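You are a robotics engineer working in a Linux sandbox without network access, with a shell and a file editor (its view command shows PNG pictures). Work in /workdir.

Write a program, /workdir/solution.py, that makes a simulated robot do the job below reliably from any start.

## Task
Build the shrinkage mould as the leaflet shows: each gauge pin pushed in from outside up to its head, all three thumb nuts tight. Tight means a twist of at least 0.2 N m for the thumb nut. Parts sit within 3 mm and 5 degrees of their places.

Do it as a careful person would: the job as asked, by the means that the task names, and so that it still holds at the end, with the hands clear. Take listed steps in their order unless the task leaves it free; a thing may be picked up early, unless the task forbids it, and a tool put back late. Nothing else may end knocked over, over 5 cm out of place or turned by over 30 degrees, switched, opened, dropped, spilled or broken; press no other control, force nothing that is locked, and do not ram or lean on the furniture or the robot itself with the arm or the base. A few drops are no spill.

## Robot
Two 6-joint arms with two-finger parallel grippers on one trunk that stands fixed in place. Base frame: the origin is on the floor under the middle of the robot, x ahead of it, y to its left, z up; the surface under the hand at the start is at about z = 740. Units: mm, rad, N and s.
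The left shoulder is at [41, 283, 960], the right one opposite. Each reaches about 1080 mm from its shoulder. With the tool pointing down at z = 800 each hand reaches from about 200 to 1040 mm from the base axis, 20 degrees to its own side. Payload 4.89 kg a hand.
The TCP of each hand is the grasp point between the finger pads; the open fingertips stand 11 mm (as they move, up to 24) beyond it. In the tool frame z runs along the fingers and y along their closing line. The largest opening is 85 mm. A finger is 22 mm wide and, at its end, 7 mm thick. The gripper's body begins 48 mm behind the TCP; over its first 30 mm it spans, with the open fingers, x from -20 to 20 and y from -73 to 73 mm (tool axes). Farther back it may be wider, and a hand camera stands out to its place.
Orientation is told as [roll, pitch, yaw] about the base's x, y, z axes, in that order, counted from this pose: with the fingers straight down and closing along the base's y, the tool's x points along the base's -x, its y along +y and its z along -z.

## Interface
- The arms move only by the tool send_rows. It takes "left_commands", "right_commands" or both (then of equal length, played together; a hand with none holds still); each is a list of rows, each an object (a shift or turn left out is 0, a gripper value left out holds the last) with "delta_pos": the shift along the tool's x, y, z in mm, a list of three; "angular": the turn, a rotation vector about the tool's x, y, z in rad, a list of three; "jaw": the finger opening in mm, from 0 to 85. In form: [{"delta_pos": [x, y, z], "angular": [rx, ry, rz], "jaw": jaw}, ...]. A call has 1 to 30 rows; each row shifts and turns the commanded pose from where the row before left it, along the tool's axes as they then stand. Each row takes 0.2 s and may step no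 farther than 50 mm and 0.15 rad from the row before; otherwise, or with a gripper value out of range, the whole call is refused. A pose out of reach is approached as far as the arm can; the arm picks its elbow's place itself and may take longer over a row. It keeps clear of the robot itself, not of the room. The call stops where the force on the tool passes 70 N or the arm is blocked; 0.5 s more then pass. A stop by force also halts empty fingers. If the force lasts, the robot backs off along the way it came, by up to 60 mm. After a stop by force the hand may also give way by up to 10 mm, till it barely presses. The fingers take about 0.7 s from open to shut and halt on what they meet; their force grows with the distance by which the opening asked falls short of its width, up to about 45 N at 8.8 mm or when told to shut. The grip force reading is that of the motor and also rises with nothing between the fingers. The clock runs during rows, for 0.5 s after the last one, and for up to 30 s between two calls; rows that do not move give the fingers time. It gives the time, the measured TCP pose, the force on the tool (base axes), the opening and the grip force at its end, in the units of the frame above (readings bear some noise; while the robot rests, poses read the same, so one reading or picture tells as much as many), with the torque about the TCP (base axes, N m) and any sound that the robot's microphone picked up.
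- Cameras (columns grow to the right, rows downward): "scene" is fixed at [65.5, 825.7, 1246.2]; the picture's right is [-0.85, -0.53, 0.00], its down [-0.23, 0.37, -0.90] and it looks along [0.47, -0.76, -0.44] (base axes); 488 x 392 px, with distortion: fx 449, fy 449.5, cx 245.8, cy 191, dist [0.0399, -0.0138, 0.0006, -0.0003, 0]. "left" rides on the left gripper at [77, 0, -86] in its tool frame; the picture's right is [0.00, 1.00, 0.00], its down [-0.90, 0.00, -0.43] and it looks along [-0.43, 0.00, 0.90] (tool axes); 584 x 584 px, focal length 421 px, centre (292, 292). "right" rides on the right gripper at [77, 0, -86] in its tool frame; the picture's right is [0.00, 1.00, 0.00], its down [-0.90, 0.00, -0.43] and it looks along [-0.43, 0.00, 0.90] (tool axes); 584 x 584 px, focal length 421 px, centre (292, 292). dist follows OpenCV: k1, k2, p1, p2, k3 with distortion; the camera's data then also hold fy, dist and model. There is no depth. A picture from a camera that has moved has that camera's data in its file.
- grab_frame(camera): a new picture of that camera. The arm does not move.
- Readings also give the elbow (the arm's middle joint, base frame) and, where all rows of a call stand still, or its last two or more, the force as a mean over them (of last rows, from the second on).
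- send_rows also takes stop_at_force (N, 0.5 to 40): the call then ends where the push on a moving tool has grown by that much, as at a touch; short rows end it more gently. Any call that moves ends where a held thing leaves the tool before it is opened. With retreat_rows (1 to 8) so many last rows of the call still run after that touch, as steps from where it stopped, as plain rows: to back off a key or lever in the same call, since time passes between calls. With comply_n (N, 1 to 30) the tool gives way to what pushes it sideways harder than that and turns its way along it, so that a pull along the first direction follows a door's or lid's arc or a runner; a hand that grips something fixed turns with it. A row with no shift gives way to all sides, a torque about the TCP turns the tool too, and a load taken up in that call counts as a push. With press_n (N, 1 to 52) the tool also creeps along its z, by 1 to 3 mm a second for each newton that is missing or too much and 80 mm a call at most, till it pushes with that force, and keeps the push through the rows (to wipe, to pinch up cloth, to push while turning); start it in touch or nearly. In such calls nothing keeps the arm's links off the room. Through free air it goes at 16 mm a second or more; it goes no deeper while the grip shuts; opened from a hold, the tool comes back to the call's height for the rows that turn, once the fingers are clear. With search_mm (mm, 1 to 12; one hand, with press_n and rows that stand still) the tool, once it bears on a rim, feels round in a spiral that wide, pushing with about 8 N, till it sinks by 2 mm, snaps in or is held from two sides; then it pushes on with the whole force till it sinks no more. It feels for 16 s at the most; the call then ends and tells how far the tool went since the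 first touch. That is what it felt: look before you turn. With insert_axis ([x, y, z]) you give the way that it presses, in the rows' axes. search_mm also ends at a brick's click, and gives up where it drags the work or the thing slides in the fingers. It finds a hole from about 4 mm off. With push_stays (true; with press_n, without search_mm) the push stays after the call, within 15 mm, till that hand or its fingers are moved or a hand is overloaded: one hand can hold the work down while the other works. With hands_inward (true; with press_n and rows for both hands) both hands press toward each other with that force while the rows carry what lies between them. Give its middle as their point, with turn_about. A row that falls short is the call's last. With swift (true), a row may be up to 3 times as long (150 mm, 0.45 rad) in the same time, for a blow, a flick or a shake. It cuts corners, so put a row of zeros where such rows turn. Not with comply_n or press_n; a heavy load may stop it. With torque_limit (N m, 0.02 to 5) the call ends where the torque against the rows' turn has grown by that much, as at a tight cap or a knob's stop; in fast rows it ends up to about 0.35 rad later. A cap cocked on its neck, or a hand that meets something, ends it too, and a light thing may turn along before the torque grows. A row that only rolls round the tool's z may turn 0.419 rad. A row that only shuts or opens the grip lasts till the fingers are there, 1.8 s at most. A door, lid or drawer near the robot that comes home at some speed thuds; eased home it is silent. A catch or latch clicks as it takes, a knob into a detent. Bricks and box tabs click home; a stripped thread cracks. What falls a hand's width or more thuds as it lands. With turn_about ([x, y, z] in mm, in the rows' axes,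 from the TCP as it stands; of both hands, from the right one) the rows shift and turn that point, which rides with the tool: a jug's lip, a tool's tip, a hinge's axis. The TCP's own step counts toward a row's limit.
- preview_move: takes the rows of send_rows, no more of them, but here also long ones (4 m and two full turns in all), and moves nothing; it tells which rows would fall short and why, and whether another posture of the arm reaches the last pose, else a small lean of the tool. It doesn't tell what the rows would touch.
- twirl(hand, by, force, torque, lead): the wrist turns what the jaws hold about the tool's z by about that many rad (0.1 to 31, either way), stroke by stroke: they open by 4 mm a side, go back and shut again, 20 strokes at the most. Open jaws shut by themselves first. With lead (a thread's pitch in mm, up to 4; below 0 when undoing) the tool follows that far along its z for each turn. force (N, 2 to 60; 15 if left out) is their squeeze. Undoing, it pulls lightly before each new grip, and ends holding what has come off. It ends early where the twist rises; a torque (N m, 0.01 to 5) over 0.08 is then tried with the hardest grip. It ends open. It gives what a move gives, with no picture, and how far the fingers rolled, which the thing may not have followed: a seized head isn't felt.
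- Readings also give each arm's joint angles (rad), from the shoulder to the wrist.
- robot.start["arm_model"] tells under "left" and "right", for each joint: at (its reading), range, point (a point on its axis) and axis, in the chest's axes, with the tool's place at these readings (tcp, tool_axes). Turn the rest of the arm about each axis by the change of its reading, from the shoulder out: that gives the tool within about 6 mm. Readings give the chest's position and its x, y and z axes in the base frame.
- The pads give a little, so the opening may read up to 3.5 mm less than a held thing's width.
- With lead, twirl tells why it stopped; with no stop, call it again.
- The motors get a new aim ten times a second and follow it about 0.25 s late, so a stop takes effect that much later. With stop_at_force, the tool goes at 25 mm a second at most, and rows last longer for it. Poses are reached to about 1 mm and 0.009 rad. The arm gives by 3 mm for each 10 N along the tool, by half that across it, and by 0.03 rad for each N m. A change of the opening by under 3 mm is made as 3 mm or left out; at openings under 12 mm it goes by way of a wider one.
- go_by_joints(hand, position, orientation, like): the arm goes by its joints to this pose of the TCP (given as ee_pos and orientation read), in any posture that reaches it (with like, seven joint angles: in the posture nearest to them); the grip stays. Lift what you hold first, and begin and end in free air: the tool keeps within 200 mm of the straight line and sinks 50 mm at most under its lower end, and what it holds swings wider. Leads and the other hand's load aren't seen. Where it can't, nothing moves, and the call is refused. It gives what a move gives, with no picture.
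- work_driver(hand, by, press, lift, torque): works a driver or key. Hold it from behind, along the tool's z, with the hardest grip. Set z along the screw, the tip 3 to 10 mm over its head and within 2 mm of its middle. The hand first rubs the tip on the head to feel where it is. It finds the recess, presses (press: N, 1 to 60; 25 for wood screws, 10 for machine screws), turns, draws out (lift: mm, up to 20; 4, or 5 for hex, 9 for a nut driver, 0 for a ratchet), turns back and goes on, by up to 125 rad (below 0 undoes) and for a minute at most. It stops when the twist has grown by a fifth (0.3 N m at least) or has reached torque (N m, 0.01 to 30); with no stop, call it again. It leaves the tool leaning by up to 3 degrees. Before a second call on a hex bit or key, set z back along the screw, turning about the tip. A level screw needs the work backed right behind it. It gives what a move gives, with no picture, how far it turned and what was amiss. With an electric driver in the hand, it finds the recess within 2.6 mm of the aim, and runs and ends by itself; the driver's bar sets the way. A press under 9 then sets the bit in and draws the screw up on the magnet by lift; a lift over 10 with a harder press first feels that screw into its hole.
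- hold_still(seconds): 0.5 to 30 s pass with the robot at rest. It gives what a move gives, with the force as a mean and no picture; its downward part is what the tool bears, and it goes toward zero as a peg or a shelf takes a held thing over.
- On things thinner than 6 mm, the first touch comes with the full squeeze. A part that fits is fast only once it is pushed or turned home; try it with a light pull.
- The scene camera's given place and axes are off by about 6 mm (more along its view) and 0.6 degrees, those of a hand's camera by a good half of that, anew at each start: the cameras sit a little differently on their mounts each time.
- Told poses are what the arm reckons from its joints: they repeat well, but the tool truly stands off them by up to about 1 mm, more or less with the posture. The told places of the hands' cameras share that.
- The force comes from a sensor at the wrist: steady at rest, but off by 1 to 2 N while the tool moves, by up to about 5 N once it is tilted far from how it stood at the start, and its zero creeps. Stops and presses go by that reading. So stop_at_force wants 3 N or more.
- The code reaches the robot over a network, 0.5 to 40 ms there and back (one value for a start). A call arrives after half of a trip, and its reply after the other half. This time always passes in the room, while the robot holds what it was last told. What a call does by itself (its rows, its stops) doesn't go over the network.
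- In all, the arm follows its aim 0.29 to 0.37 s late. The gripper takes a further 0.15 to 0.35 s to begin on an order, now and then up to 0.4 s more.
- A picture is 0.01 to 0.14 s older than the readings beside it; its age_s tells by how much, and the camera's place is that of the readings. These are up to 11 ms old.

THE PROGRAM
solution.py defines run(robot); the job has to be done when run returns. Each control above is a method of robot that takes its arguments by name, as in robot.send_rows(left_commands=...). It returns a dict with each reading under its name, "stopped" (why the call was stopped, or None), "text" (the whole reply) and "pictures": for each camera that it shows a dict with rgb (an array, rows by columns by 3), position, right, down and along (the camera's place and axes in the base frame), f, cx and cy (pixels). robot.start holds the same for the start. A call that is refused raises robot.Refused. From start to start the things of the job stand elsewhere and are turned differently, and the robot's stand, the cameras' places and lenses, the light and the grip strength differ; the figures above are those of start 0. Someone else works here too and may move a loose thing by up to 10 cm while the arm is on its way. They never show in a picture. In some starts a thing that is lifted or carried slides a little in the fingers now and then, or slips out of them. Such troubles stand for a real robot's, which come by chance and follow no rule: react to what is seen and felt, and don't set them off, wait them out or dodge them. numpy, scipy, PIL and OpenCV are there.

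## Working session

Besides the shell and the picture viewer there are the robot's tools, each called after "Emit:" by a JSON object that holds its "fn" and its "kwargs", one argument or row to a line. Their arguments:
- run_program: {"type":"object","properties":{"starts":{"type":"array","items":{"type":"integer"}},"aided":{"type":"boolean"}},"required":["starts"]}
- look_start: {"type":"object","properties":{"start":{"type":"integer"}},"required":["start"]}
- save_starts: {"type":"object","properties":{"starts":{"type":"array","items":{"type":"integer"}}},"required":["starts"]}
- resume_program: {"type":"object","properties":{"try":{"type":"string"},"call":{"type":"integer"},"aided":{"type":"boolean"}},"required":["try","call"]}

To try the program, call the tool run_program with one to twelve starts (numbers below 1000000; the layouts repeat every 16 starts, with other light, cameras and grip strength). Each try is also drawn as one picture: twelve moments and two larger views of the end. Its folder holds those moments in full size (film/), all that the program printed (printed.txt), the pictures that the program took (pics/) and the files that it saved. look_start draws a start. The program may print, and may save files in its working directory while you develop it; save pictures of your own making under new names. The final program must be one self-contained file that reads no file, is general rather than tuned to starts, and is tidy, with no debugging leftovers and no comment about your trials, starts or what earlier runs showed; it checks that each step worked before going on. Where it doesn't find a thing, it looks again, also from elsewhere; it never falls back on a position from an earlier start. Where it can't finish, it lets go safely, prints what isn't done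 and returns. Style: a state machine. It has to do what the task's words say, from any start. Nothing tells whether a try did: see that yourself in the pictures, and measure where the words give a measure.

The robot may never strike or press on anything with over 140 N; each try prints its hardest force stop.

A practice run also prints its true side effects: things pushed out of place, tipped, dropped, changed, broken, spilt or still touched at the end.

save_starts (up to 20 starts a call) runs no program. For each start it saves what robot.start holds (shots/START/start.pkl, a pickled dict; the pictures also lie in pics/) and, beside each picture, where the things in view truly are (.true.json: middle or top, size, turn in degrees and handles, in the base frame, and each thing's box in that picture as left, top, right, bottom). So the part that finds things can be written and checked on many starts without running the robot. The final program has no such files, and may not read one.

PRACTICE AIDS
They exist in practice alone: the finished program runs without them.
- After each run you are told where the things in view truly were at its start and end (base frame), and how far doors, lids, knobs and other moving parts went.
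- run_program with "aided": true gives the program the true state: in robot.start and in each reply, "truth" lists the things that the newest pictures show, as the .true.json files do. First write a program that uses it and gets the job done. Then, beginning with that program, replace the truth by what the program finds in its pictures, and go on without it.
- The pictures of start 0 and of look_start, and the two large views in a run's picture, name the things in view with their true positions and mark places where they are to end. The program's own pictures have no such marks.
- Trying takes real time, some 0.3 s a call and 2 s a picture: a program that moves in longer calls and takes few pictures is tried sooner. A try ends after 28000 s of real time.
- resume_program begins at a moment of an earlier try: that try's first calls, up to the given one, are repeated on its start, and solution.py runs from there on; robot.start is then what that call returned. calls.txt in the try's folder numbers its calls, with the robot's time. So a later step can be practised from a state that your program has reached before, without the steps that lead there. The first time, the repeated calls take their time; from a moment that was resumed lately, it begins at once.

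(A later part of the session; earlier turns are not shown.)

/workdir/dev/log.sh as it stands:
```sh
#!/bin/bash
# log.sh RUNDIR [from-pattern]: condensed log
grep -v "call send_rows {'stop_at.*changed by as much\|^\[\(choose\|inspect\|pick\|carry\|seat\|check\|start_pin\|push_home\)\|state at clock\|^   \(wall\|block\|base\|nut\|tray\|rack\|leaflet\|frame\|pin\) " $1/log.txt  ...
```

```bash
cd /workdir && dev/log.sh runs/010_start16 'MOVE' 175 | grep -v "^\[\|filled?" | sed 's/the commanded pose is now the measured one//; s/|.*//' | head -60 | tail -46
```

```text
      fallen? wall 0.32 0.31 [ 686.15 -300.63  774.64] [-0.01 -0.08  1.  ] -5.9
      fallen? wall 0.32 0.44 [ 692.05 -299.31  781.94] [-0.01  1.    0.02] -0.4
      fallen? wall 0.31 0.40 [ 659.07 -303.84  788.17] [0.   1.   0.01] -4.8
      fallen? wall 0.31 0.45 [ 692.01 -300.04  782.11] [ 0.01  1.   -0.02] -0.4
      fallen? wall 0.31 0.36 [ 676.75 -288.64  766.25] [-0.01  0.04  1.  ] -2.7
   found wall 0.45 [ 692.01 -300.01  781.94] [ 0.01  1.   -0.02] yaw -94 []
@d002   MOVE right wall at [ 846. -342.  760.] -> ('wall', 0) cost 2.0 grip 0.0 open 26 held [ 0.   0.  17.5] lean 0/0 cpu 33
@d003   seen 0.71 [ 0.23  0.6  -0.73] yaw 0.03 rise -0.0 z 19.5
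   MOVE right wall at [ 846. -342.  760.] -> ('wall', 0) cost 1.1 grip 0.0 open 26 held [ 0.   0.  17.5] lean 0/0 cpu 33
   width 10.1 [-0.8 -1.   1. ] [ 0.72 -0.2   0.02]
   in hand 0.88 [-0.2  -0.26  7.39] [-0.09  0.6   0.11]
@d004   mould 0.63 [-0.09  0.12  0.01] -0.01
   rest [ 0.11 -0.59 -0.62] [-0.7 -0.1  2.6]
   clock 214
   MOVE right wall at [ 575. -309.  768.] -> ('wall', 1) cost 1.2 grip 0.0 open 26 held [ 0.   0.  17.5] lean 0/0 cpu 34
@d006   seen 0.93 [0.48 0.49 0.36] yaw -0.01 rise -0.2 z 28.0
   MOVE right wall at [ 576. -309.  768.] -> ('wall', 1) cost 0.3 grip 0.0 open 26 held [ 0.   0.  17.5] lean 0/0 cpu 34
   width 10.1 [-0.2  0.1  0.5] [-0.27  0.27 -0.07]
   in hand 0.87 [ 0.05 -0.33 -0.07] [-0.11 -0.01  0.03]
@d007   mould 0.67 [ 0.3   0.08 -0.02] -0.06
   rest [ 0.04 -0.29  0.02] [-1.1 -0.5  1.1]
   clock 245
   MOVE right wall at [ 692. -300.  782.] -> [704.  26. 859.] cost 11.6 grip 10.0 open 56 held [-24.    0.   36.7] lean 1/45 cpu 37
   not seen again wall [ 692.35 -299.44  781.83] 0.45 False
@d009inspect: the wall is not where it was
TROUBLE right [ 689.47 -323.01  855.24] 85.2 254.6
   found pin 0.59 [ 524.74 -499.67  747.07] [-0.05  0.    1.  ] yaw 113 []
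      fallen? wall 0.36 0.53 [ 687.79 -307.18  774.14] [0.01 0.63 0.78] -6.1
      fallen? wall 0.36 0.81 [ 688.26 -299.83  773.78] [0.01 0.62 0.78] -5.6
      fallen? wall 0.34 0.50 [ 689.16 -284.73  773.64] [0.   0.62 0.78] -5.9
      fallen? wall 0.34 0.43 [ 692.24 -300.35  782.5 ] [-0.01  1.    0.06] -0.4
      fallen? wall 0.33 0.44 [ 692.22 -300.31  782.58] [ 0.01  1.   -0.06] -0.4
      fallen? wall 0.33 0.47 [ 676.52 -298.46  766.62] [ 0.   -0.02  1.  ] -1.9
      fallen? wall 0.32 0.81 [ 688.26 -299.84  773.87] [0.01 0.62 0.78] -5.7
      fallen? wall 0.32 0.39 [ 676.2  -300.82  773.2 ] [-0.01 -0.08  1.  ] -1.9
      fallen? wall 0.32 0.42 [ 691.73 -300.19  780.49] [0.01 1.   0.04] -0.9
      fallen? wall 0.31 0.41 [ 675.31 -298.78  771.25] [ 0.01 -0.    1.  ] -1.3
      fallen? wall 0.31 0.33 [ 674.28 -300.26  800.32] [0.02 0.01 1.  ] -2.7
      fallen? wall 0.31 0.36 [ 677.07 -289.57  766.41] [-0.    0.02  1.  ] -2.1
   found wall 0.47 [ 676.52 -298.46  766.62] [ 0.   -0.02  1.  ] yaw -94 []
@d010choose: no wall can be taken
TROUBLE right [ 641.79 -342.58  972.82] 85.2 274.1
   found wall 0.54 [ 676.22 -299.59  768.48] [ 0.02 -0.02  1.  ] yaw -94 []
@d011choose: no wall can be taken
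TROUBLE right [ 625.94 -256.33  972.26] 85.2 304.9
@d012choose: no wall can be taken
```

```bash
cd /workdir && wc -l src/*.py && cat dev/build.sh
```

```text
    14 src/00_head.py
   220 src/10_geometry.py
    44 src/20_gripper.py
   174 src/30_views.py
    90 src/40_parts.py
   526 src/50_finding.py
   233 src/55_bench.py
   214 src/60_arms.py
   282 src/70_planning.py
   463 src/80_job.py
  2260 total
#!/bin/bash
# build.sh [extra files]: src + dev/dbg.py -> solution.py and dev/sol.py;  build.sh final: strips #DBG lines
cd /workdir
if [ "$1" = final ]; then cat src/*.py | grep -v '#DBG$' > solution.py; else cat src/*.py dev/dbg.py > dev/sol.py; cat dev/sol.py "$@" > solution.py; fi
python3 -c "import ast;ast.parse(open('/workdir/solution.py').read())"
```

```bash
cd /workdir && cat src/00_head.py src/10_geometry.py src/20_gripper.py src/30_views.py
```

```text
"""Builds the shrinkage mould: walls, end blocks, gauge pins, top frame, thumb nuts."""

import collections
import functools
import itertools
import math

import cv2
import numpy as np
from scipy.optimize import least_squares
from scipy.spatial import cKDTree
from scipy.spatial.transform import Rotation

LOOKS = ("any", "brass", "hole", "dark")


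# --------------------------------------------------------------------------- geometry

X_AXIS, Y_AXIS, UP = np.eye(3)
TOOL_DOWN = np.diag([-1.0, 1.0, -1.0])
Z_TO_X = np.array([[0.0, 0.0, 1.0], [0.0, 1.0, 0.0], [-1.0, 0.0, 0.0]])


def turn(vector):
    """Rotation matrix of a rotation vector."""
    return cv2.Rodrigues(np.asarray(vector, float))[0]


def turn_of(matrix):
    """Rotation vector of a rotation matrix."""
    return Rotation.from_matrix(matrix).as_rotvec()


def about(axis, degrees):
    return turn(np.asarray(axis, float) * math.radians(degrees))


def unit(vector):
    return vector / (np.linalg.norm(vector, axis=-1, keepdims=True) + 1e-12)


def pose(place=(0, 0, 0), axes=None):
    matrix = np.eye(4)
    matrix[:3, 3] = place
    if axes is not None:
        matrix[:3, :3] = axes
    return matrix


def inverse(T):
    return pose(-T[:3, :3].T @ T[:3, 3], T[:3, :3].T)


def carry(T, points):
    """Points of T's frame, told in the frame that T is told in."""
    return np.asarray(points, float) @ T[:3, :3].T + T[:3, 3]


def shifted(T, by):
    return pose(T[:3, 3] + by, T[:3, :3])


def heading(T):
    return math.degrees(math.atan2(T[1, 0], T[0, 0]))


def apart(A, B):
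    return float(np.linalg.norm(A[:3, 3] - B[:3, 3]))


def turned(A, B):
    return math.degrees(math.acos(np.clip(((A[:3, :3] * B[:3, :3]).sum() - 1) / 2, -1, 1)))


def angle_between(a, b):
    return math.degrees(math.acos(np.clip(unit(a) @ unit(b), -1, 1)))


def swing(a, b):
    """The least rotation that takes direction a to direction b."""
    return about(unit(np.cross(a, b)), angle_between(a, b))


class Solid:
    """A box, maybe bevelled along its y, or with two radii a round body about its z. `look` names its edges' look."""

    def __init__(self, T, half, radii=None, look="any", bevel=0.0):
        self.T, self.half, self.radii, self.look, self.bevel = T, np.asarray(half, float), radii, look, bevel

    def placed(self, T):
        return Solid(T @ self.T, self.half, self.radii, self.look, self.bevel)


def box(xs, ys, zs, look="any", bevel=0.0):
    ends = np.array([xs, ys, zs], float)
    return Solid(pose(ends.mean(1)), np.abs(ends[:, 1] - ends[:, 0]) / 2, None, look, bevel)


def post(x, y, zs, r0, r1=None, look="any"):
    radii = (r0, r0 if r1 is None else r1)
    mean = sum(radii) / 2
    return Solid(pose((x, y, sum(zs) / 2)), (mean, mean, (zs[1] - zs[0]) / 2), radii, look)


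def rod(xs, r0, r1=None, look="any"):
    return post(0, 0, xs, r0, r1, look).placed(pose(axes=Z_TO_X))


class Bodies:
    """Many solids, packed for distance and sight tests."""

    def __init__(self, solids):
        self.axes = np.array([s.T[:3, :3] for s in solids]).reshape(-1, 3, 3)
        self.middle = np.array([s.T[:3, 3] for s in solids]).reshape(-1, 3)
        self.half = np.array([s.half for s in solids]).reshape(-1, 1, 3)
        self.round = np.array([s.radii is not None for s in solids], bool)
        extent = (np.abs(self.axes) * self.half).sum(2)
        self.low, self.high = self.middle - extent, self.middle + extent

    def local(self, points, which=slice(None)):
        return (points[None] - self.middle[which, None]) @ self.axes[which]

    def distances(self, points, which=slice(None)):
        """Signed distance of each point (columns) from each solid (rows)."""
        q, half, rounds = np.abs(self.local(points, which)), self.half[which], self.round[which]
        q[rounds, :, 0] = np.hypot(q[rounds, :, 0], q[rounds, :, 1])
        q[rounds, :, 1] = -1e3
        x, y, z = np.moveaxis(q - half, 2, 0)
        outside = np.sqrt(sum(np.maximum(part, 0) ** 2 for part in (x, y, z)))
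        return outside + np.minimum(np.maximum(np.maximum(x, y), z), 0)

    def clearance(self, points, limit):
        """Least distance of the points from the solids, capped at the limit."""
        for _ in range(2):
            columns = np.ascontiguousarray(points.T)
            near = ((self.low - limit < columns.max(1)) & (self.high + limit > columns.min(1))).all(1)
            points = points[columns[2] < self.high[near, 2].max(initial=-np.inf) + limit]
            if not len(points):
                return limit
        return min(limit, float(self.distances(points, near).min()))

    def hide(self, eye, points, grow=0.0, until=1.0):
        """Which of the sight lines from the eye to the points pass through a solid."""
        origin = self.local(eye[None])
        way = self.local(points) - origin
        way[np.abs(way) < 1e-9] = 1e-9
        half = np.maximum(self.half + grow, 0.01)
        a, b = (-half - origin) / way, (half - origin) / way
        enter, leave = np.minimum(a, b), np.maximum(a, b)
        o, w = origin[self.round, :, :2], way[self.round, :, :2]
        ww, ow = (w * w).sum(2), (o * w).sum(2)
        spread = ow ** 2 - ww * ((o * o).sum(2) - half[self.round, :, 0] ** 2)
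        root = np.sign(spread) * np.sqrt(np.abs(spread))
        enter[self.round, :, 0], leave[self.round, :, 0] = (-ow - root) / ww, (-ow + root) / ww
        return (np.maximum(enter.max(2), 0) < np.minimum(leave.min(2), until)).any(0)


def skin(solid, step):
    """Points spread over a solid's surface."""
    ticks = [np.linspace(-h, h, max(2, int(math.ceil(2 * h / step)) + 1)) for h in solid.half]
    grid = np.stack(np.meshgrid(*ticks), -1).reshape(-1, 3)
    grid = grid[(np.abs(np.abs(grid) - solid.half) < 1e-6).any(1)]
    if solid.radii:
        grid[:, :2] = unit(grid[:, :2]) * np.abs(grid[:, :2]).max(1, keepdims=True)
    return carry(solid.T, grid)


class Shape:
    """Solids and holes (middle, outward normal, radius) in a thing's own frame."""

    def __init__(self, solids, holes=(), step=3.0):
        self.solids, self.holes, self.step = solids, holes, step
        self.bodies = Bodies([Solid(s.T, s.half - (s.bevel / 2, 0, s.bevel / 2), s.radii) for s in solids])

    def skin(self):
        return np.vstack([skin(s, 5.0) for s in self.solids])

    def outline(self, eye):
        """The edges that show from the eye: points, tangents, points just inside, and looks."""
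        pieces = []
        for solid in self.solids:
            if solid.look:
                edges = self.round_edges if solid.radii else self.box_edges
                for p, t, inner in edges(solid, carry(inverse(solid.T), eye)):
                    pieces.append((carry(solid.T, p), t @ solid.T[:3, :3].T, carry(solid.T, inner),
                                   np.full(len(p), LOOKS.index(solid.look))))
        for middle, normal, radius in self.holes:
            if unit(eye - middle) @ normal > 0.3:
                a = unit(np.cross(normal, (0.3, 0.5, 0.8)))
                angles = np.linspace(0, 2 * np.pi, 14, endpoint=False)[:, None]
                spokes = a * np.cos(angles) + np.cross(normal, a) * np.sin(angles)
                pieces.append((middle + radius * spokes, np.cross(normal, spokes), middle + 0 * spokes,
                               np.full(len(spokes), LOOKS.index("hole"))))
        p, t, inner, look = (np.concatenate(column) for column in zip(*pieces))
        shown = ~self.bodies.hide(eye, p, -0.25)
        brass = look == LOOKS.index("brass")
        if brass.any():
            sight = unit(p - eye)
            out = unit(np.cross(t, sight))
            out *= np.sign((out * (p - inner)).sum(1, keepdims=True))
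            golden = Bodies([s for s in self.solids if s.look == "brass"])
            shown &= ~(brass & golden.hide(eye, p + 0.6 * out, until=9.0))
        return p[shown], t[shown], inner[shown], look[shown]

    def box_edges(self, solid, eye):
        half, bevel = solid.half, solid.bevel
        for k in range(3):
            along, i, j = np.eye(3)[k], (k + 1) % 3, (k + 2) % 3
            count = int(np.clip(2 * half[k] / self.step, 2, 30))
            spine = ((np.arange(count)[:, None] + 0.5) / count * 2 - 1) * (half[k] - bevel) * along
            for a, b in itertools.product((np.eye(3)[i], -np.eye(3)[i]), (np.eye(3)[j], -np.eye(3)[j])):
                corner = (a + b) * half
                edges = [(corner - bevel * a, b, a + b), (corner - bevel * b, a, a + b)] if bevel and k == 1 else [(corner, a, b)]
                for place, one, other in edges:
                    if max((eye - place) @ one, (eye - place) @ other) > 0:
                        yield spine + place, np.tile(along, (count, 1)), spine

    def round_edges(self, solid, eye):
        (r0, r1), h = solid.radii, solid.half[2]
        bearing, reach = math.atan2(eye[1], eye[0]), math.hypot(eye[0], eye[1]) + 1e-9
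        graze = math.acos(np.clip((r0 + (r1 - r0) * (eye[2] + h) / (2 * h)) / reach, -1, 1))
        count = int(np.clip(2 * h / self.step, 2, 30))
        share = ((np.arange(count) + 0.5) / count)[:, None]
        if 0 < graze < np.pi:
            for angle in (bearing - graze, bearing + graze):
                spoke = np.array([math.cos(angle), math.sin(angle), 0])
                a, b = r0 * spoke - h * UP, r1 * spoke + h * UP
                p = a + share * (b - a)
                yield p, np.tile(unit(b - a), (count, 1)), p * UP
        for radius, z in ((r0, -h), (r1, h)):
            angles = np.linspace(0, 2 * np.pi, max(8, int(2 * np.pi * radius / self.step)), endpoint=False)
            spokes = np.stack([np.cos(angles), np.sin(angles), 0 * angles], 1)
            yield radius * spokes + z * UP, np.cross(UP, spokes), 0 * spokes


# --------------------------------------------------------------------------- the gripper

CAMERA_IN_TOOL = pose((77, 0, -86), np.array([[0, 1, 0], [-0.9026, 0, -0.4305], [-0.4305, 0, 0.9026]]).T)


def fingertip(jaw):
    """How far the fingertips stand beyond the TCP at this opening."""
    return math.sqrt(57.5 ** 2 - (jaw / 2 - 5.7) ** 2) - 33.0


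def link(a, b, thick, wide):
    """A bar between two points (y, z) of the tool's middle plane."""
    a, b = np.array([0, *a], float), np.array([0, *b], float)
    along = unit(b - a)
    axes = np.column_stack([X_AXIS, np.cross(along, X_AXIS), along])
    return Solid(pose((a + b) / 2, axes), (wide / 2, thick / 2, (np.linalg.norm(b - a) + thick) / 2))


@functools.lru_cache(maxsize=None)
def finger_solids(jaw):
    tip, y = fingertip(jaw), jaw / 2
    elbow = 68.0 - 9.0 * (1 - jaw / 85) ** 2, -88.0 + 30.0 * (1 - jaw / 85)
    solids = []
    for s in (-1, 1):
        solids += [box((-11, 11), (s * y, s * (y + 7)), (tip - 37.5, tip)),
                   box((-8, 8), (s * (y + 7), s * (y + 13)), (tip - 40, tip - 6)),
                   link((s * (y + 7.5), tip - 44), (s * 13.2, -77), 12, 36),
                   link((s * (y + 10), tip - 45), (s * (y + 25), tip - 51), 10, 14),
                   link((s * (y + 25), tip - 51), (s * elbow[0], elbow[1]), 11, 14)]
    return solids


HAND_SOLIDS = [box((-16, 16), (-40, 40), (-100, -56)), post(0, 0, (-190, -94), 39),
               box((-57, -30), (-21, 21), (-122, -77)), box((38, 103), (-22, 22), (-124, -77)),
               post(0, 0, (-300, -190), 48)]


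@functools.lru_cache(maxsize=None)
def gripper_skin(jaw):
    fingers = finger_solids(jaw)
    return np.vstack([skin(s, 3.7 if i % 5 < 2 else 9.0) for i, s in enumerate(fingers)]
                     + [skin(s, 14.0) for s in HAND_SOLIDS])


# --------------------------------------------------------------------------- pictures

def sample(image, uv):
    """The image's values at an array of sub-pixel places."""
    flat = uv.reshape(-1, 2).astype(np.float32)
    grid = np.zeros((-(-len(flat) // 1024) * 1024, 2), np.float32)
    grid[:len(flat)] = flat
    values = cv2.remap(image, grid.reshape(-1, 1024, 2), None, cv2.INTER_LINEAR, borderMode=cv2.BORDER_REPLICATE)
    return values.reshape(len(grid), -1)[:len(flat)].reshape(uv.shape[:-1] + image.shape[2:])


class Camera:
    """What has been learnt about a hand's camera: its mount, the offset of its told places, its colour cast."""

    def __init__(self):
        self.mount, self.offset, self.gains = np.eye(4), np.zeros(3), np.ones(3, np.float32)

    def balance(self, pictures):
        """Takes the commonest bright colour, the bench's, for grey."""
        pixels = np.vstack([p[:340:4, ::4].reshape(-1, 3) for p in pictures]).astype(np.float32)
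        level = pixels.mean(1)
        pixels = pixels[(level > np.percentile(level, 40)) & (pixels.max(1) < 250)]
        warmth = pixels[:, 0] / (pixels[:, 2] + 1)
        bench = np.median(pixels[warmth > np.median(warmth)], axis=0)
        self.gains = bench.mean() / bench


class View:
    """One picture of a hand's camera, with the pose it was taken from."""

    def __init__(self, picture, camera, jaw):
        self.rgb, self.camera, self.jaw = picture["rgb"], camera, round(jaw)
        self.f, self.centre = picture["f"], np.array([picture["cx"], picture["cy"]]) - 0.5
        axes = np.column_stack([picture["right"], picture["down"], picture["along"]])
        self.told = pose(picture["position"] + camera.offset, Rotation.from_matrix(axes).as_matrix())
        self.tool = self.told @ inverse(CAMERA_IN_TOOL)
        self.fingers = Bodies([s.placed(self.tool) for s in finger_solids(self.jaw) + HAND_SOLIDS[:1]])

    @property
    def T(self):
        return self.told @ self.camera.mount

    @property
    def eye(self):
        return self.T[:3, 3]

    def project(self, points):
        T = self.T
        q = (points - T[:3, 3]) @ T[:3, :3]
        return q[..., :2] / np.maximum(q[..., 2:], 1e-3) * self.f + self.centre

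    def on_level(self, uv, z):
        """Where the sight lines of these pixels meet the level z."""
        rays = np.concatenate([(uv - self.centre) / self.f, np.ones(uv.shape[:-1] + (1,))], -1) @ self.T[:3, :3].T
        return self.eye + rays * ((z - self.eye[2]) / np.minimum(rays[..., 2:], -1e-3))

    def within(self, uv, border=2):
        return ((uv > border) & (uv < np.array(self.rgb.shape[1::-1]) - 1 - border)).all(-1)

    def colour(self):
        return cv2.GaussianBlur(self.rgb.astype(np.float32) * self.camera.gains, (0, 0), 0.7)

    def grey(self):
        return self.colour.mean(2)

    def light(self):
        return np.log(self.grey + 6)

    def brass(self):
        r, g, b = cv2.split(self.colour + 6)
        return np.log(np.minimum(r, (r + g) / 2) / b)

    def green(self):
        r, g, b = cv2.split(self.colour + 6)
        return np.log(g / np.maximum(r, (r + b) / 2))

    def open(self):
        """1 where the picture shows the room and not the hand itself."""
        mask = np.ones(self.rgb.shape[:2], np.float32)
        to_camera = inverse(CAMERA_IN_TOOL @ self.camera.mount)
        for solid in finger_solids(self.jaw) + HAND_SOLIDS[:1]:
            q = carry(to_camera @ solid.T, np.array(list(itertools.product((-1, 1), repeat=3))) * (solid.half + 3))
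            uv = q[:, :2] / np.maximum(q[:, 2:], 5) * self.f + self.centre
            cv2.fillConvexPoly(mask, cv2.convexHull(uv.astype(np.int32)), 0)
        mask[[0, -1]], mask[:, [0, -1]] = 0, 0
        return mask

    def sees(self, points):
        return sample(self.open, self.project(points)) > 0.99


def seek_edges(view, shape, T, reach, blockers):
    """Looks across a shape's outline for the picture's edges.

    Gives the outline's points, their normals in the picture, the offsets of the edges found
    (pixels) and how sharp each one is (0 to 1)."""
    p, t, inner, look = shape.outline(carry(inverse(T), view.eye))
    world = carry(T, p)
    uv = view.project(world)
    along = view.project(carry(T, p + 0.1 * t)) - uv
    usable = view.within(uv, 3) & (np.linalg.norm(along, axis=1) > 0.02)
    usable &= ~view.fingers.hide(view.eye, world, 0.3, 0.995)
    if blockers is not None:
        usable &= ~blockers.hide(view.eye, world, until=0.99)
    if not usable.any():
        return None
    p, uv, look, along = p[usable], uv[usable], look[usable], unit(along[usable])
    normal = along[:, ::-1] * (1, -1)
    normal *= np.where(((uv - view.project(carry(T, inner[usable]))) * normal).sum(1) < 0, -1, 1)[:, None]
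    steps = np.arange(-reach - 1.5, reach + 1.51, 0.5)
    grid = (uv[:, None, None] + steps[:, None, None] * normal[:, None, None]
            + np.array([-1.2, 0, 1.2])[:, None] * along[:, None, None])
    colour = sample(view.colour, grid).mean(2)
    rise = colour[:, 4:] - colour[:, :-4]
    level = np.maximum(colour.mean((1, 2)), 25)[:, None]
    slope = np.sqrt((rise ** 2).mean(2)) / level
    signed = look >= LOOKS.index("hole")
    slope[signed] = (rise.mean(2) / level)[signed]
    golden = look == LOOKS.index("brass")
    if golden.any():
        brass = sample(view.brass, grid[golden]).mean(2)
        slope[golden] = (brass[:, :-4] - brass[:, 4:]) * 0.6
    steps = steps[3:-3]
    before, here, after = slope[:, :-2], slope[:, 1:-1], slope[:, 2:]
    peaks = np.where((here >= before) & (here > after) & (here > 0), here, 0)
    best = (np.sqrt(peaks) * np.exp(-0.5 * (steps / (0.8 * reach)) ** 2)).argmax(1)
    rows = np.arange(len(p))
    a, b, c = before[rows, best], here[rows, best], after[rows, best]
    offset = steps[best] + 0.5 * np.clip(0.5 * (a - c) / np.minimum(a - 2 * b + c, -1e-6), -0.5, 0.5)
    sharp = np.clip((peaks[rows, best] - 0.025) / 0.08, 0, 1)
    return p, normal, offset, sharp


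def nudged(T, change, frame):
    """T, shifted and turned about its own origin by six amounts (mm, degrees) along a frame's axes."""
    return pose(T[:3, 3] + frame @ change[:3], turn(frame @ np.radians(change[3:])) @ T[:3, :3])


def fit_edges(views, shape, T, freedom, reaches=(5, 3, 2, 2), frame=np.eye(3), blockers=None):
    """Moves a shape until its outline lies on the edges in the views.

    `freedom` holds how far it may be expected to shift and turn (mm, degrees) along the frame's
    axes. Gives the pose and the share of the outline that the pictures bear out."""
    freedom = np.asarray(freedom, float)
    total = np.zeros(6)
    for reach in reaches:
        slopes, offsets, weights = [], [], []
        for view in views:
            found = seek_edges(view, shape, T, reach, blockers)
            if found is not None:
                p, normal, offset, sharp = found
                uv = view.project(carry(T, p))
                slopes.append(np.stack([((view.project(carry(nudged(T, 0.01 * e, frame), p)) - uv) * normal).sum(1)
                                        for e in np.eye(6)], 1) * (100 * freedom))
                offsets.append(offset)
                weights.append(sharp)
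        if not offsets:
            return T, 0.0
        J, r, w = np.vstack(slopes), np.concatenate(offsets), np.concatenate(weights)
        step = np.zeros(6)
        for scale in (reach, reach / 2, reach / 3, reach / 4, reach / 4):
            trust = w / (1 + ((r - J @ step) / scale) ** 2) ** 2
            step = np.linalg.solve(J.T @ (J * trust[:, None]) + np.eye(6), J.T @ (trust * r) - total)
        total += step
        T = nudged(T, step * freedom, frame)
    return T, float((w * np.exp(-0.5 * (r - J @ step) ** 2)).sum() / max(len(w), 30))
```

```bash
cd /workdir && cat src/40_parts.py src/60_arms.py
```

```text
# --------------------------------------------------------------------------- the things of the job

BENCH = 740.0
PLATE, DOWEL_TOP, DOWEL_MIDDLE, WALL_TOP, STUD_TOP, FRAME_TOP, LUG = 16.0, 26.0, 20.7, 56.0, 76.0, 84.0, 6.0
WALL_ROWS, CELL_ROWS = (-75, -25, 25, 75), (-50, 0, 50)
STUDS = ((0, 110), (-60, -110), (60, -110))
DOWELS = np.array([(x, y, DOWEL_MIDDLE) for x in (-60, 60) for y in WALL_ROWS]
                  + [(x, y + e, DOWEL_MIDDLE) for x in (-89, 89) for y in CELL_ROWS for e in (-12, 12)])
LEAFLET_LEAN = pose((0, 0, 4), about(Y_AXIS, 29.5))


def bores(places, radius, both_ends=True):
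    """The mouths of holes that run along the last nonzero coordinate of their places."""
    mouths = []
    for place in np.array(places, float):
        normal = np.eye(3)[np.flatnonzero(place)[-1]]
        mouths.append((place, normal, radius))
        if both_ends:
            mouths.append((place - 2 * normal * (place @ normal), -normal, radius))
    return mouths


def stud_solids(x, y):
    return [post(x, y, (PLATE, WALL_TOP), 7.5), post(x, y, (WALL_TOP, STUD_TOP), 3.8)]


SHAPES = {
    "wall": Shape([box((-98, 98), (-5, 5), (-20, 20))], bores([(-60, 0, 20), (60, 0, 20)], 2.8), 5.0),
    "block": Shape([box((-19.5, 19.5), (-9, 9), (-20, 20), bevel=2.0)],
                   bores([(-12, 0, 20), (12, 0, 20)], 2.3) + bores([(0, 9, 0)], 3.1)),
    "pin": Shape([rod((-7.5, 7.5), 7.6, look="brass"), rod((7.5, 36.5), 2.8), rod((36.5, 40.5), 2.8, 1.1)], step=2.0),
    "nut": Shape([rod((-5, 5), 13.1, look="brass"), rod((5, 25), 7.5, look="brass"),
                  rod((25, 30), 10.3, look="brass")], [(-5 * X_AXIS, -X_AXIS, 4.2), (30 * X_AXIS, X_AXIS, 4.2)], 2.5),
    "frame": Shape([box((-81, 81), (y - 2.4, y + 2.4), (0, 28)) for y in WALL_ROWS]
                   + [box((s * 81, s * 86), (-77.5, 77.5), (0, 28)) for s in (-1, 1)]
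                   + [box((x - 15, x + 15), (np.sign(y) * 77.5, np.sign(y) * 123), (0, LUG)) for x, y in STUDS],
                   bores([(x, y, LUG) for x, y in STUDS], 4.6, False), 7.0),
    "base": Shape([box((-115, 115), (-125, 125), (0, PLATE))] + [s for x, y in STUDS for s in stud_solids(x, y)]
                  + [post(x, y, (PLATE, DOWEL_TOP - 1), 2, look="brass") for x, y, _ in DOWELS], step=4.0),
    "tray": Shape([box((-124, 124), (-28, 28), (0, 8))]
                  + [box((x - 3.5, x + 3.5), (-7.5, 7.5), (8, 19), look=None) for x in (-102, -22, 58)], step=7.0),
    "rack": Shape([box((-100, 100), (-85, 85), (0, 8))]
                  + [box((x - 7, x + 7), (y - 10, y + 10), (8, 22), look=None)
                     for x in (-75, 75) for y in (-69, -23, 23, 69)], step=7.0),
    "leaflet": Shape([box((0, 2), (-210, 210), (0, 300)).placed(LEAFLET_LEAN),
                      box((-0.5, 0), (-197.5, -106.5), (15, 114)).placed(LEAFLET_LEAN),
                      box((2, 70), (-210, 210), (0, 300), look=None).placed(LEAFLET_LEAN),
                      box((70, 190), (-210, 210), (0, 200), look=None)], step=7.0),
}

HEADS = {"pin": Shape(SHAPES["pin"].solids[:1], step=1.0),
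         "nut": Shape([rod((-5, -4.9), 12.7)], SHAPES["nut"].holes[:1], 3.0)}

SLOTS = {
    "wall": [pose((0, y, PLATE + 20)) for y in WALL_ROWS],
    "block": [pose((s * 89, y, PLATE + 20), about(UP, 90)) for s in (-1, 1) for y in CELL_ROWS],
    "pin": [pose((s * 105.5, y, PLATE + 20), about(UP, 90 + 90 * s)) for s in (-1, 1) for y in CELL_ROWS],
    "frame": [pose((0, 0, WALL_TOP))],
    "nut": [pose((x, y, WALL_TOP + LUG + 30), about(Y_AXIS, 90)) for x, y in STUDS],
}
BOXES, ROUND = ("wall", "block"), ("pin", "nut")
HALF_TURNS = [pose(), *(pose(axes=about(axis, 180)) for axis in (UP, X_AXIS, Y_AXIS))]
ENTRY = {"wall": 10.0, "block": 40.0, "pin": 33.0, "frame": 20.0, "nut": 16.0}


class Thing:
    def __init__(self, kind, T, score=1.0):
        self.kind, self.T, self.score = kind, T, score
        self.shape = SHAPES[kind]

    @property
    def place(self):
        return self.T[:3, 3]

    def solids(self):
        return [s.placed(self.T) for s in self.shape.solids]


def is_upright_round(thing):
    return thing.kind in ROUND and abs(thing.T[2, 0]) > 0.9


def bodies_of(things):
    return Bodies([s for thing in things for s in thing.solids()]) if things else None


def level_pose(x, y, z, yaw):
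    return pose((x, y, z), about(UP, yaw))


# --------------------------------------------------------------------------- the arms

UPPER_ARM, FOREARM, WRIST_ASIDE, WRIST_AHEAD, WRIST_TO_TCP, LINK_RADIUS = 425.0, 392.0, 134.0, 100.0, 242.0, 58.0
ROW_SHIFT, ROW_TURN, MOST_ROWS, OPEN, SHUT, RELEASE_SLACK = 48.0, 0.14, 30, 85, 1.2, 8.0
NUT_PITCH, NUT_TORQUE = 1.25, 0.35


class Trouble(Exception):
    """A step did not work."""


def cross(a, b):
    return np.array([a[1] * b[2] - a[2] * b[1], a[2] * b[0] - a[0] * b[2], a[0] * b[1] - a[1] * b[0]])


class Arm:
    """An arm's postures, with the elbow up. The right arm is worked out as the left one's mirror image."""

    def __init__(self, side, start):
        model = start["arm_model"][side]
        self.flip = np.array([1.0, 1.0 if side == "left" else -1.0, 1.0])
        self.root = np.array(start["chest position"]) + model["point"][0]
        self.low, self.high = (np.array(model["range"])[[0, 1, 3, 4, 5, 6]] + (0.12, -0.12)).T
        self.low[2], self.low[4], self.high[4] = 0.28, 0.4, np.pi - 0.4

    def wrist(self, place, along):
        """The first joint's angle, the wrist's middle, and the axes of the last joint but two and but one."""
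        middle = (place - WRIST_TO_TCP * along - self.root) * self.flip
        reach = max(math.hypot(middle[0], middle[1]), WRIST_ASIDE + 1)
        angle = -math.atan2(middle[1], middle[0]) - math.asin(WRIST_ASIDE / reach)
        out = np.array([math.sin(angle), math.cos(angle), 0])
        return angle, middle, out, unit(cross(along * self.flip, out))

    def posture(self, T):
        """The joint angles for a pose of the tool, and points along the links."""
        x, z = T[:3, 0] * self.flip, T[:3, 2] * self.flip
        first, middle, out, axis = self.wrist(T[:3, 3], T[:3, 2])
        ahead = cross(out, UP)
        knuckle = middle - WRIST_AHEAD * axis + WRIST_ASIDE * out
        a, h = knuckle @ ahead, knuckle[2]
        bend = math.acos(np.clip((a * a + h * h - UPPER_ARM ** 2 - FOREARM ** 2) / (2 * UPPER_ARM * FOREARM), -1, 1))
        lift = math.atan2(a, h) - math.atan2(FOREARM * math.sin(bend), UPPER_ARM + FOREARM * math.cos(bend))
        joints = np.array([first, lift, bend, lift + bend - math.atan2(-axis[2], axis @ ahead),
                           math.acos(np.clip(-z @ out, -1, 1)), math.atan2(x @ cross(z, axis), -x @ axis)])
        elbow = UPPER_ARM * (math.sin(lift) * ahead + math.cos(lift) * UP)
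        links = [middle, middle - WRIST_AHEAD * axis, knuckle - 60 * out, *np.linspace(knuckle, elbow, 5)]
        return joints, np.array(links) * self.flip + self.root

    def reaches(self, T):
        joints = self.posture(T)[0]
        return bool((joints > self.low).all() and (joints < self.high).all()) and joints[2] < 2.55

    def spun(self, place, along, spin):
        """The tool's pose at this place and direction, with the last joint at this angle."""
        axis = self.wrist(place, along)[3]
        x = (cross(along * self.flip, axis) * math.sin(spin) - axis * math.cos(spin)) * self.flip
        return pose(place, np.column_stack([x, cross(along, x), along]))

    def way(self, A, B):
        """Poses along the straight way from A to B, easing in and out, with the last joint kept in its range."""
        spins = [self.posture(T)[0][5] for T in (A, B)]
        lean = turn_of(swing(A[:3, 2], B[:3, 2]))
        turning = np.linalg.norm(lean) + abs(spins[1] - spins[0]) + apart(A, B) / 900
        count = int(math.ceil(1.5 * max(apart(A, B) / ROW_SHIFT, turning / ROW_TURN))) + 1
        shares = [t - 0.08 * math.sin(2 * np.pi * t) for t in np.arange(1, count) / count]
        return [self.spun(A[:3, 3] + s * (B - A)[:3, 3], turn(lean * s) @ A[:3, 2], spins[0] + s * (spins[1] - spins[0]))
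                for s in shares] + [B]


class Hand:
    """One hand: its readings, its camera, what it holds, and the calls that move it."""

    def __init__(self, robot, side):
        self.robot, self.side = robot, side
        self.arm, self.camera = Arm(side, robot.start), Camera()
        self.load, self.gripping, self.bias = None, False, np.zeros(3)
        self.note(robot.start)
        self.aim = self.pose

    def note(self, reply):
        place, angles, force, self.width = (reply[f"{self.side}_{name}"]
                                            for name in ("ee_pos", "orientation", "ft_force", "width"))
        self.pose = pose(place + self.bias, Rotation.from_euler("xyz", angles).as_matrix() @ TOOL_DOWN)
        self.force, self.text = np.array(force), reply["text"]
        self.clock, self.moment = reply["clock"], np.array(reply[f"{self.side}_moment"])  #DBG

    def allow_for(self, offset):
        """From now on, corrects this arm's told places by an offset."""
        self.camera.offset, self.bias = self.camera.offset + offset, self.bias + offset
        self.aim = shifted(self.aim, offset)

    def call(self, name, **arguments):
        """Makes a call that moves the hand, and takes its aim from the readings. Gives why it stopped, if it did."""
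        reply = getattr(self.robot, name)(**arguments)
        self.note(reply)
        self.aim = self.pose
        if reply["stopped"] or name != "send_rows" or "press_n" in arguments: dbg('   call', name, {k: v for k, v in arguments.items() if 'commands' not in k}, reply["stopped"], self.force, self.width, '|', extra_text(reply["text"]))  #DBG
        if self.load and ("left the tool" in (reply["stopped"] or "") or self.width < SHUT):
            raise Trouble(f"the {self.load.kind} slipped out of the fingers")
        return reply["stopped"]

    def rows(self, poses, step):
        """Rows that lead through the poses, each with the pose that it ends at."""
        rows, A = [], self.aim
        for B in poses:
            spin = turn_of(A[:3, :3].T @ B[:3, :3])
            count = max(1, int(math.ceil(max(apart(A, B) / step, np.linalg.norm(spin) / ROW_TURN) - 1e-6)))
            shift = (B - A)[:3, 3] / count
            for _ in range(count):
                row = {"delta_pos": (shift @ A[:3, :3]).tolist(), "angular": (spin / count).tolist()}
                A = pose(A[:3, 3] + shift, A[:3, :3] @ turn(spin / count))
                rows.append((row, A))
        return rows

    def follow(self, poses, step=ROW_SHIFT, jaw=None, **options):
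        """Moves through the poses. Gives why it stopped early, if it did."""
        rows = self.rows(poses, step)
        if jaw is not None:
            rows[0][0]["jaw"] = float(jaw)
        while rows:
            batch, rows = rows[:MOST_ROWS], rows[MOST_ROWS:]
            stopped = self.call("send_rows", **{f"{self.side}_commands": [row for row, _ in batch]}, **options)
            if stopped:
                return stopped
            self.keep_aim(batch[-1][1])
            if apart(self.pose, batch[-1][1]) > 12:
                return "the arm fell short"
        return None

    def keep_aim(self, aim):
        """Goes on from the pose that was asked for, if the readings differ from it by no more than their noise."""
        if apart(aim, self.pose) < 1.2 and turned(aim, self.pose) < 0.5:
            self.aim = aim

    def move(self, poses, step=ROW_SHIFT, jaw=None):
        stopped = self.follow(poses, step, jaw)
        if stopped:
            raise Trouble(f"the {self.side} hand was stopped: {stopped}")

    def feel(self, T, force, step):
        """Moves straight toward a pose until the tool meets something. Tells whether it did."""
        return bool(self.follow([T], step, stop_at_force=force))

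    def press(self, force, rows=6, **options):
        return self.call("send_rows", **{f"{self.side}_commands": [{}] * rows}, press_n=force, **options)

    def set_jaw(self, opening):
        aim = self.aim
        self.call("send_rows", **{f"{self.side}_commands": [{"jaw": float(opening)}, {}]})
        self.keep_aim(aim)

    def take(self, thing, grip):
        """Shuts the fingers on a thing, and checks that they stand as wide as it is."""
        tool = self.aim
        self.set_jaw(0)
        dbg('   width', self.width, self.force, self.pose[:3, 3] - tool[:3, 3])  #DBG
        if not max(grip.width - 4, SHUT) < self.width < grip.width + 2.5:
            self.set_jaw(grip.opening)
            raise Trouble(f"the fingers did not shut on the {thing.kind}")
        self.load, self.gripping = Thing(thing.kind, inverse(tool) @ thing.T), True

    def release(self, slack):
        """Opens the fingers a little, if they are shut on anything."""
        self.load = None
        if self.gripping:
            self.gripping = False
            self.set_jaw(min(self.width + slack, OPEN))

    def confirm_load(self):
        """Forgets the held part if the fingers have shut on nothing."""
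        load, self.load = self.load, None
        if load:
            self.set_jaw(0)
            self.load = load if self.width > SHUT else None

    def set_down_here(self):
        """Lowers the held part until it touches something, and lets it go."""
        lowest = carry(self.aim, self.outline())[:, 2].min()
        self.feel(shifted(self.aim, UP * (BENCH - 3 - lowest)), 4, 5)
        self.release(8)

    def twirl(self):
        """Has the wrist turn a nut on for a while, and ends open. Tells whether the nut's twist is there."""
        stopped = self.call("twirl", hand=self.side, by=31, torque=NUT_TORQUE, lead=NUT_PITCH)
        self.gripping = False
        if stopped and "torque" not in stopped:
            raise Trouble(f"the nut could not be turned on: {stopped}")
        return bool(stopped)

    def turn_nut(self, poses, width):
        """One stroke through the poses with a light grip, which ends open. Tells whether the nut's twist is there."""
        self.set_jaw(width - 3)
        self.gripping = True
        stopped = self.follow(poses[1:], torque_limit=NUT_TORQUE)
        dbg('   stroke', stopped, self.force, self.moment, self.width)  #DBG
        self.release(RELEASE_SLACK)
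        return bool(stopped)

    def picture(self):
        return self.robot.grab_frame(camera=self.side)["pictures"][self.side]

    def look(self):
        """A new view. Its camera's place tells the tool's pose more finely than the readings do."""
        view = View(self.picture(), self.camera, self.width)
        self.bias += 0.4 * (view.tool - self.pose)[:3, 3]
        self.aim = self.pose = view.tool
        return view

    def outline(self, jaw=None):
        """Points on the hand and on what it holds, in the tool's frame."""
        points = gripper_skin(round(max(self.width, jaw or 0)))
        return points if self.load is None else np.vstack([points, carry(self.load.T, self.load.shape.skin)])
```

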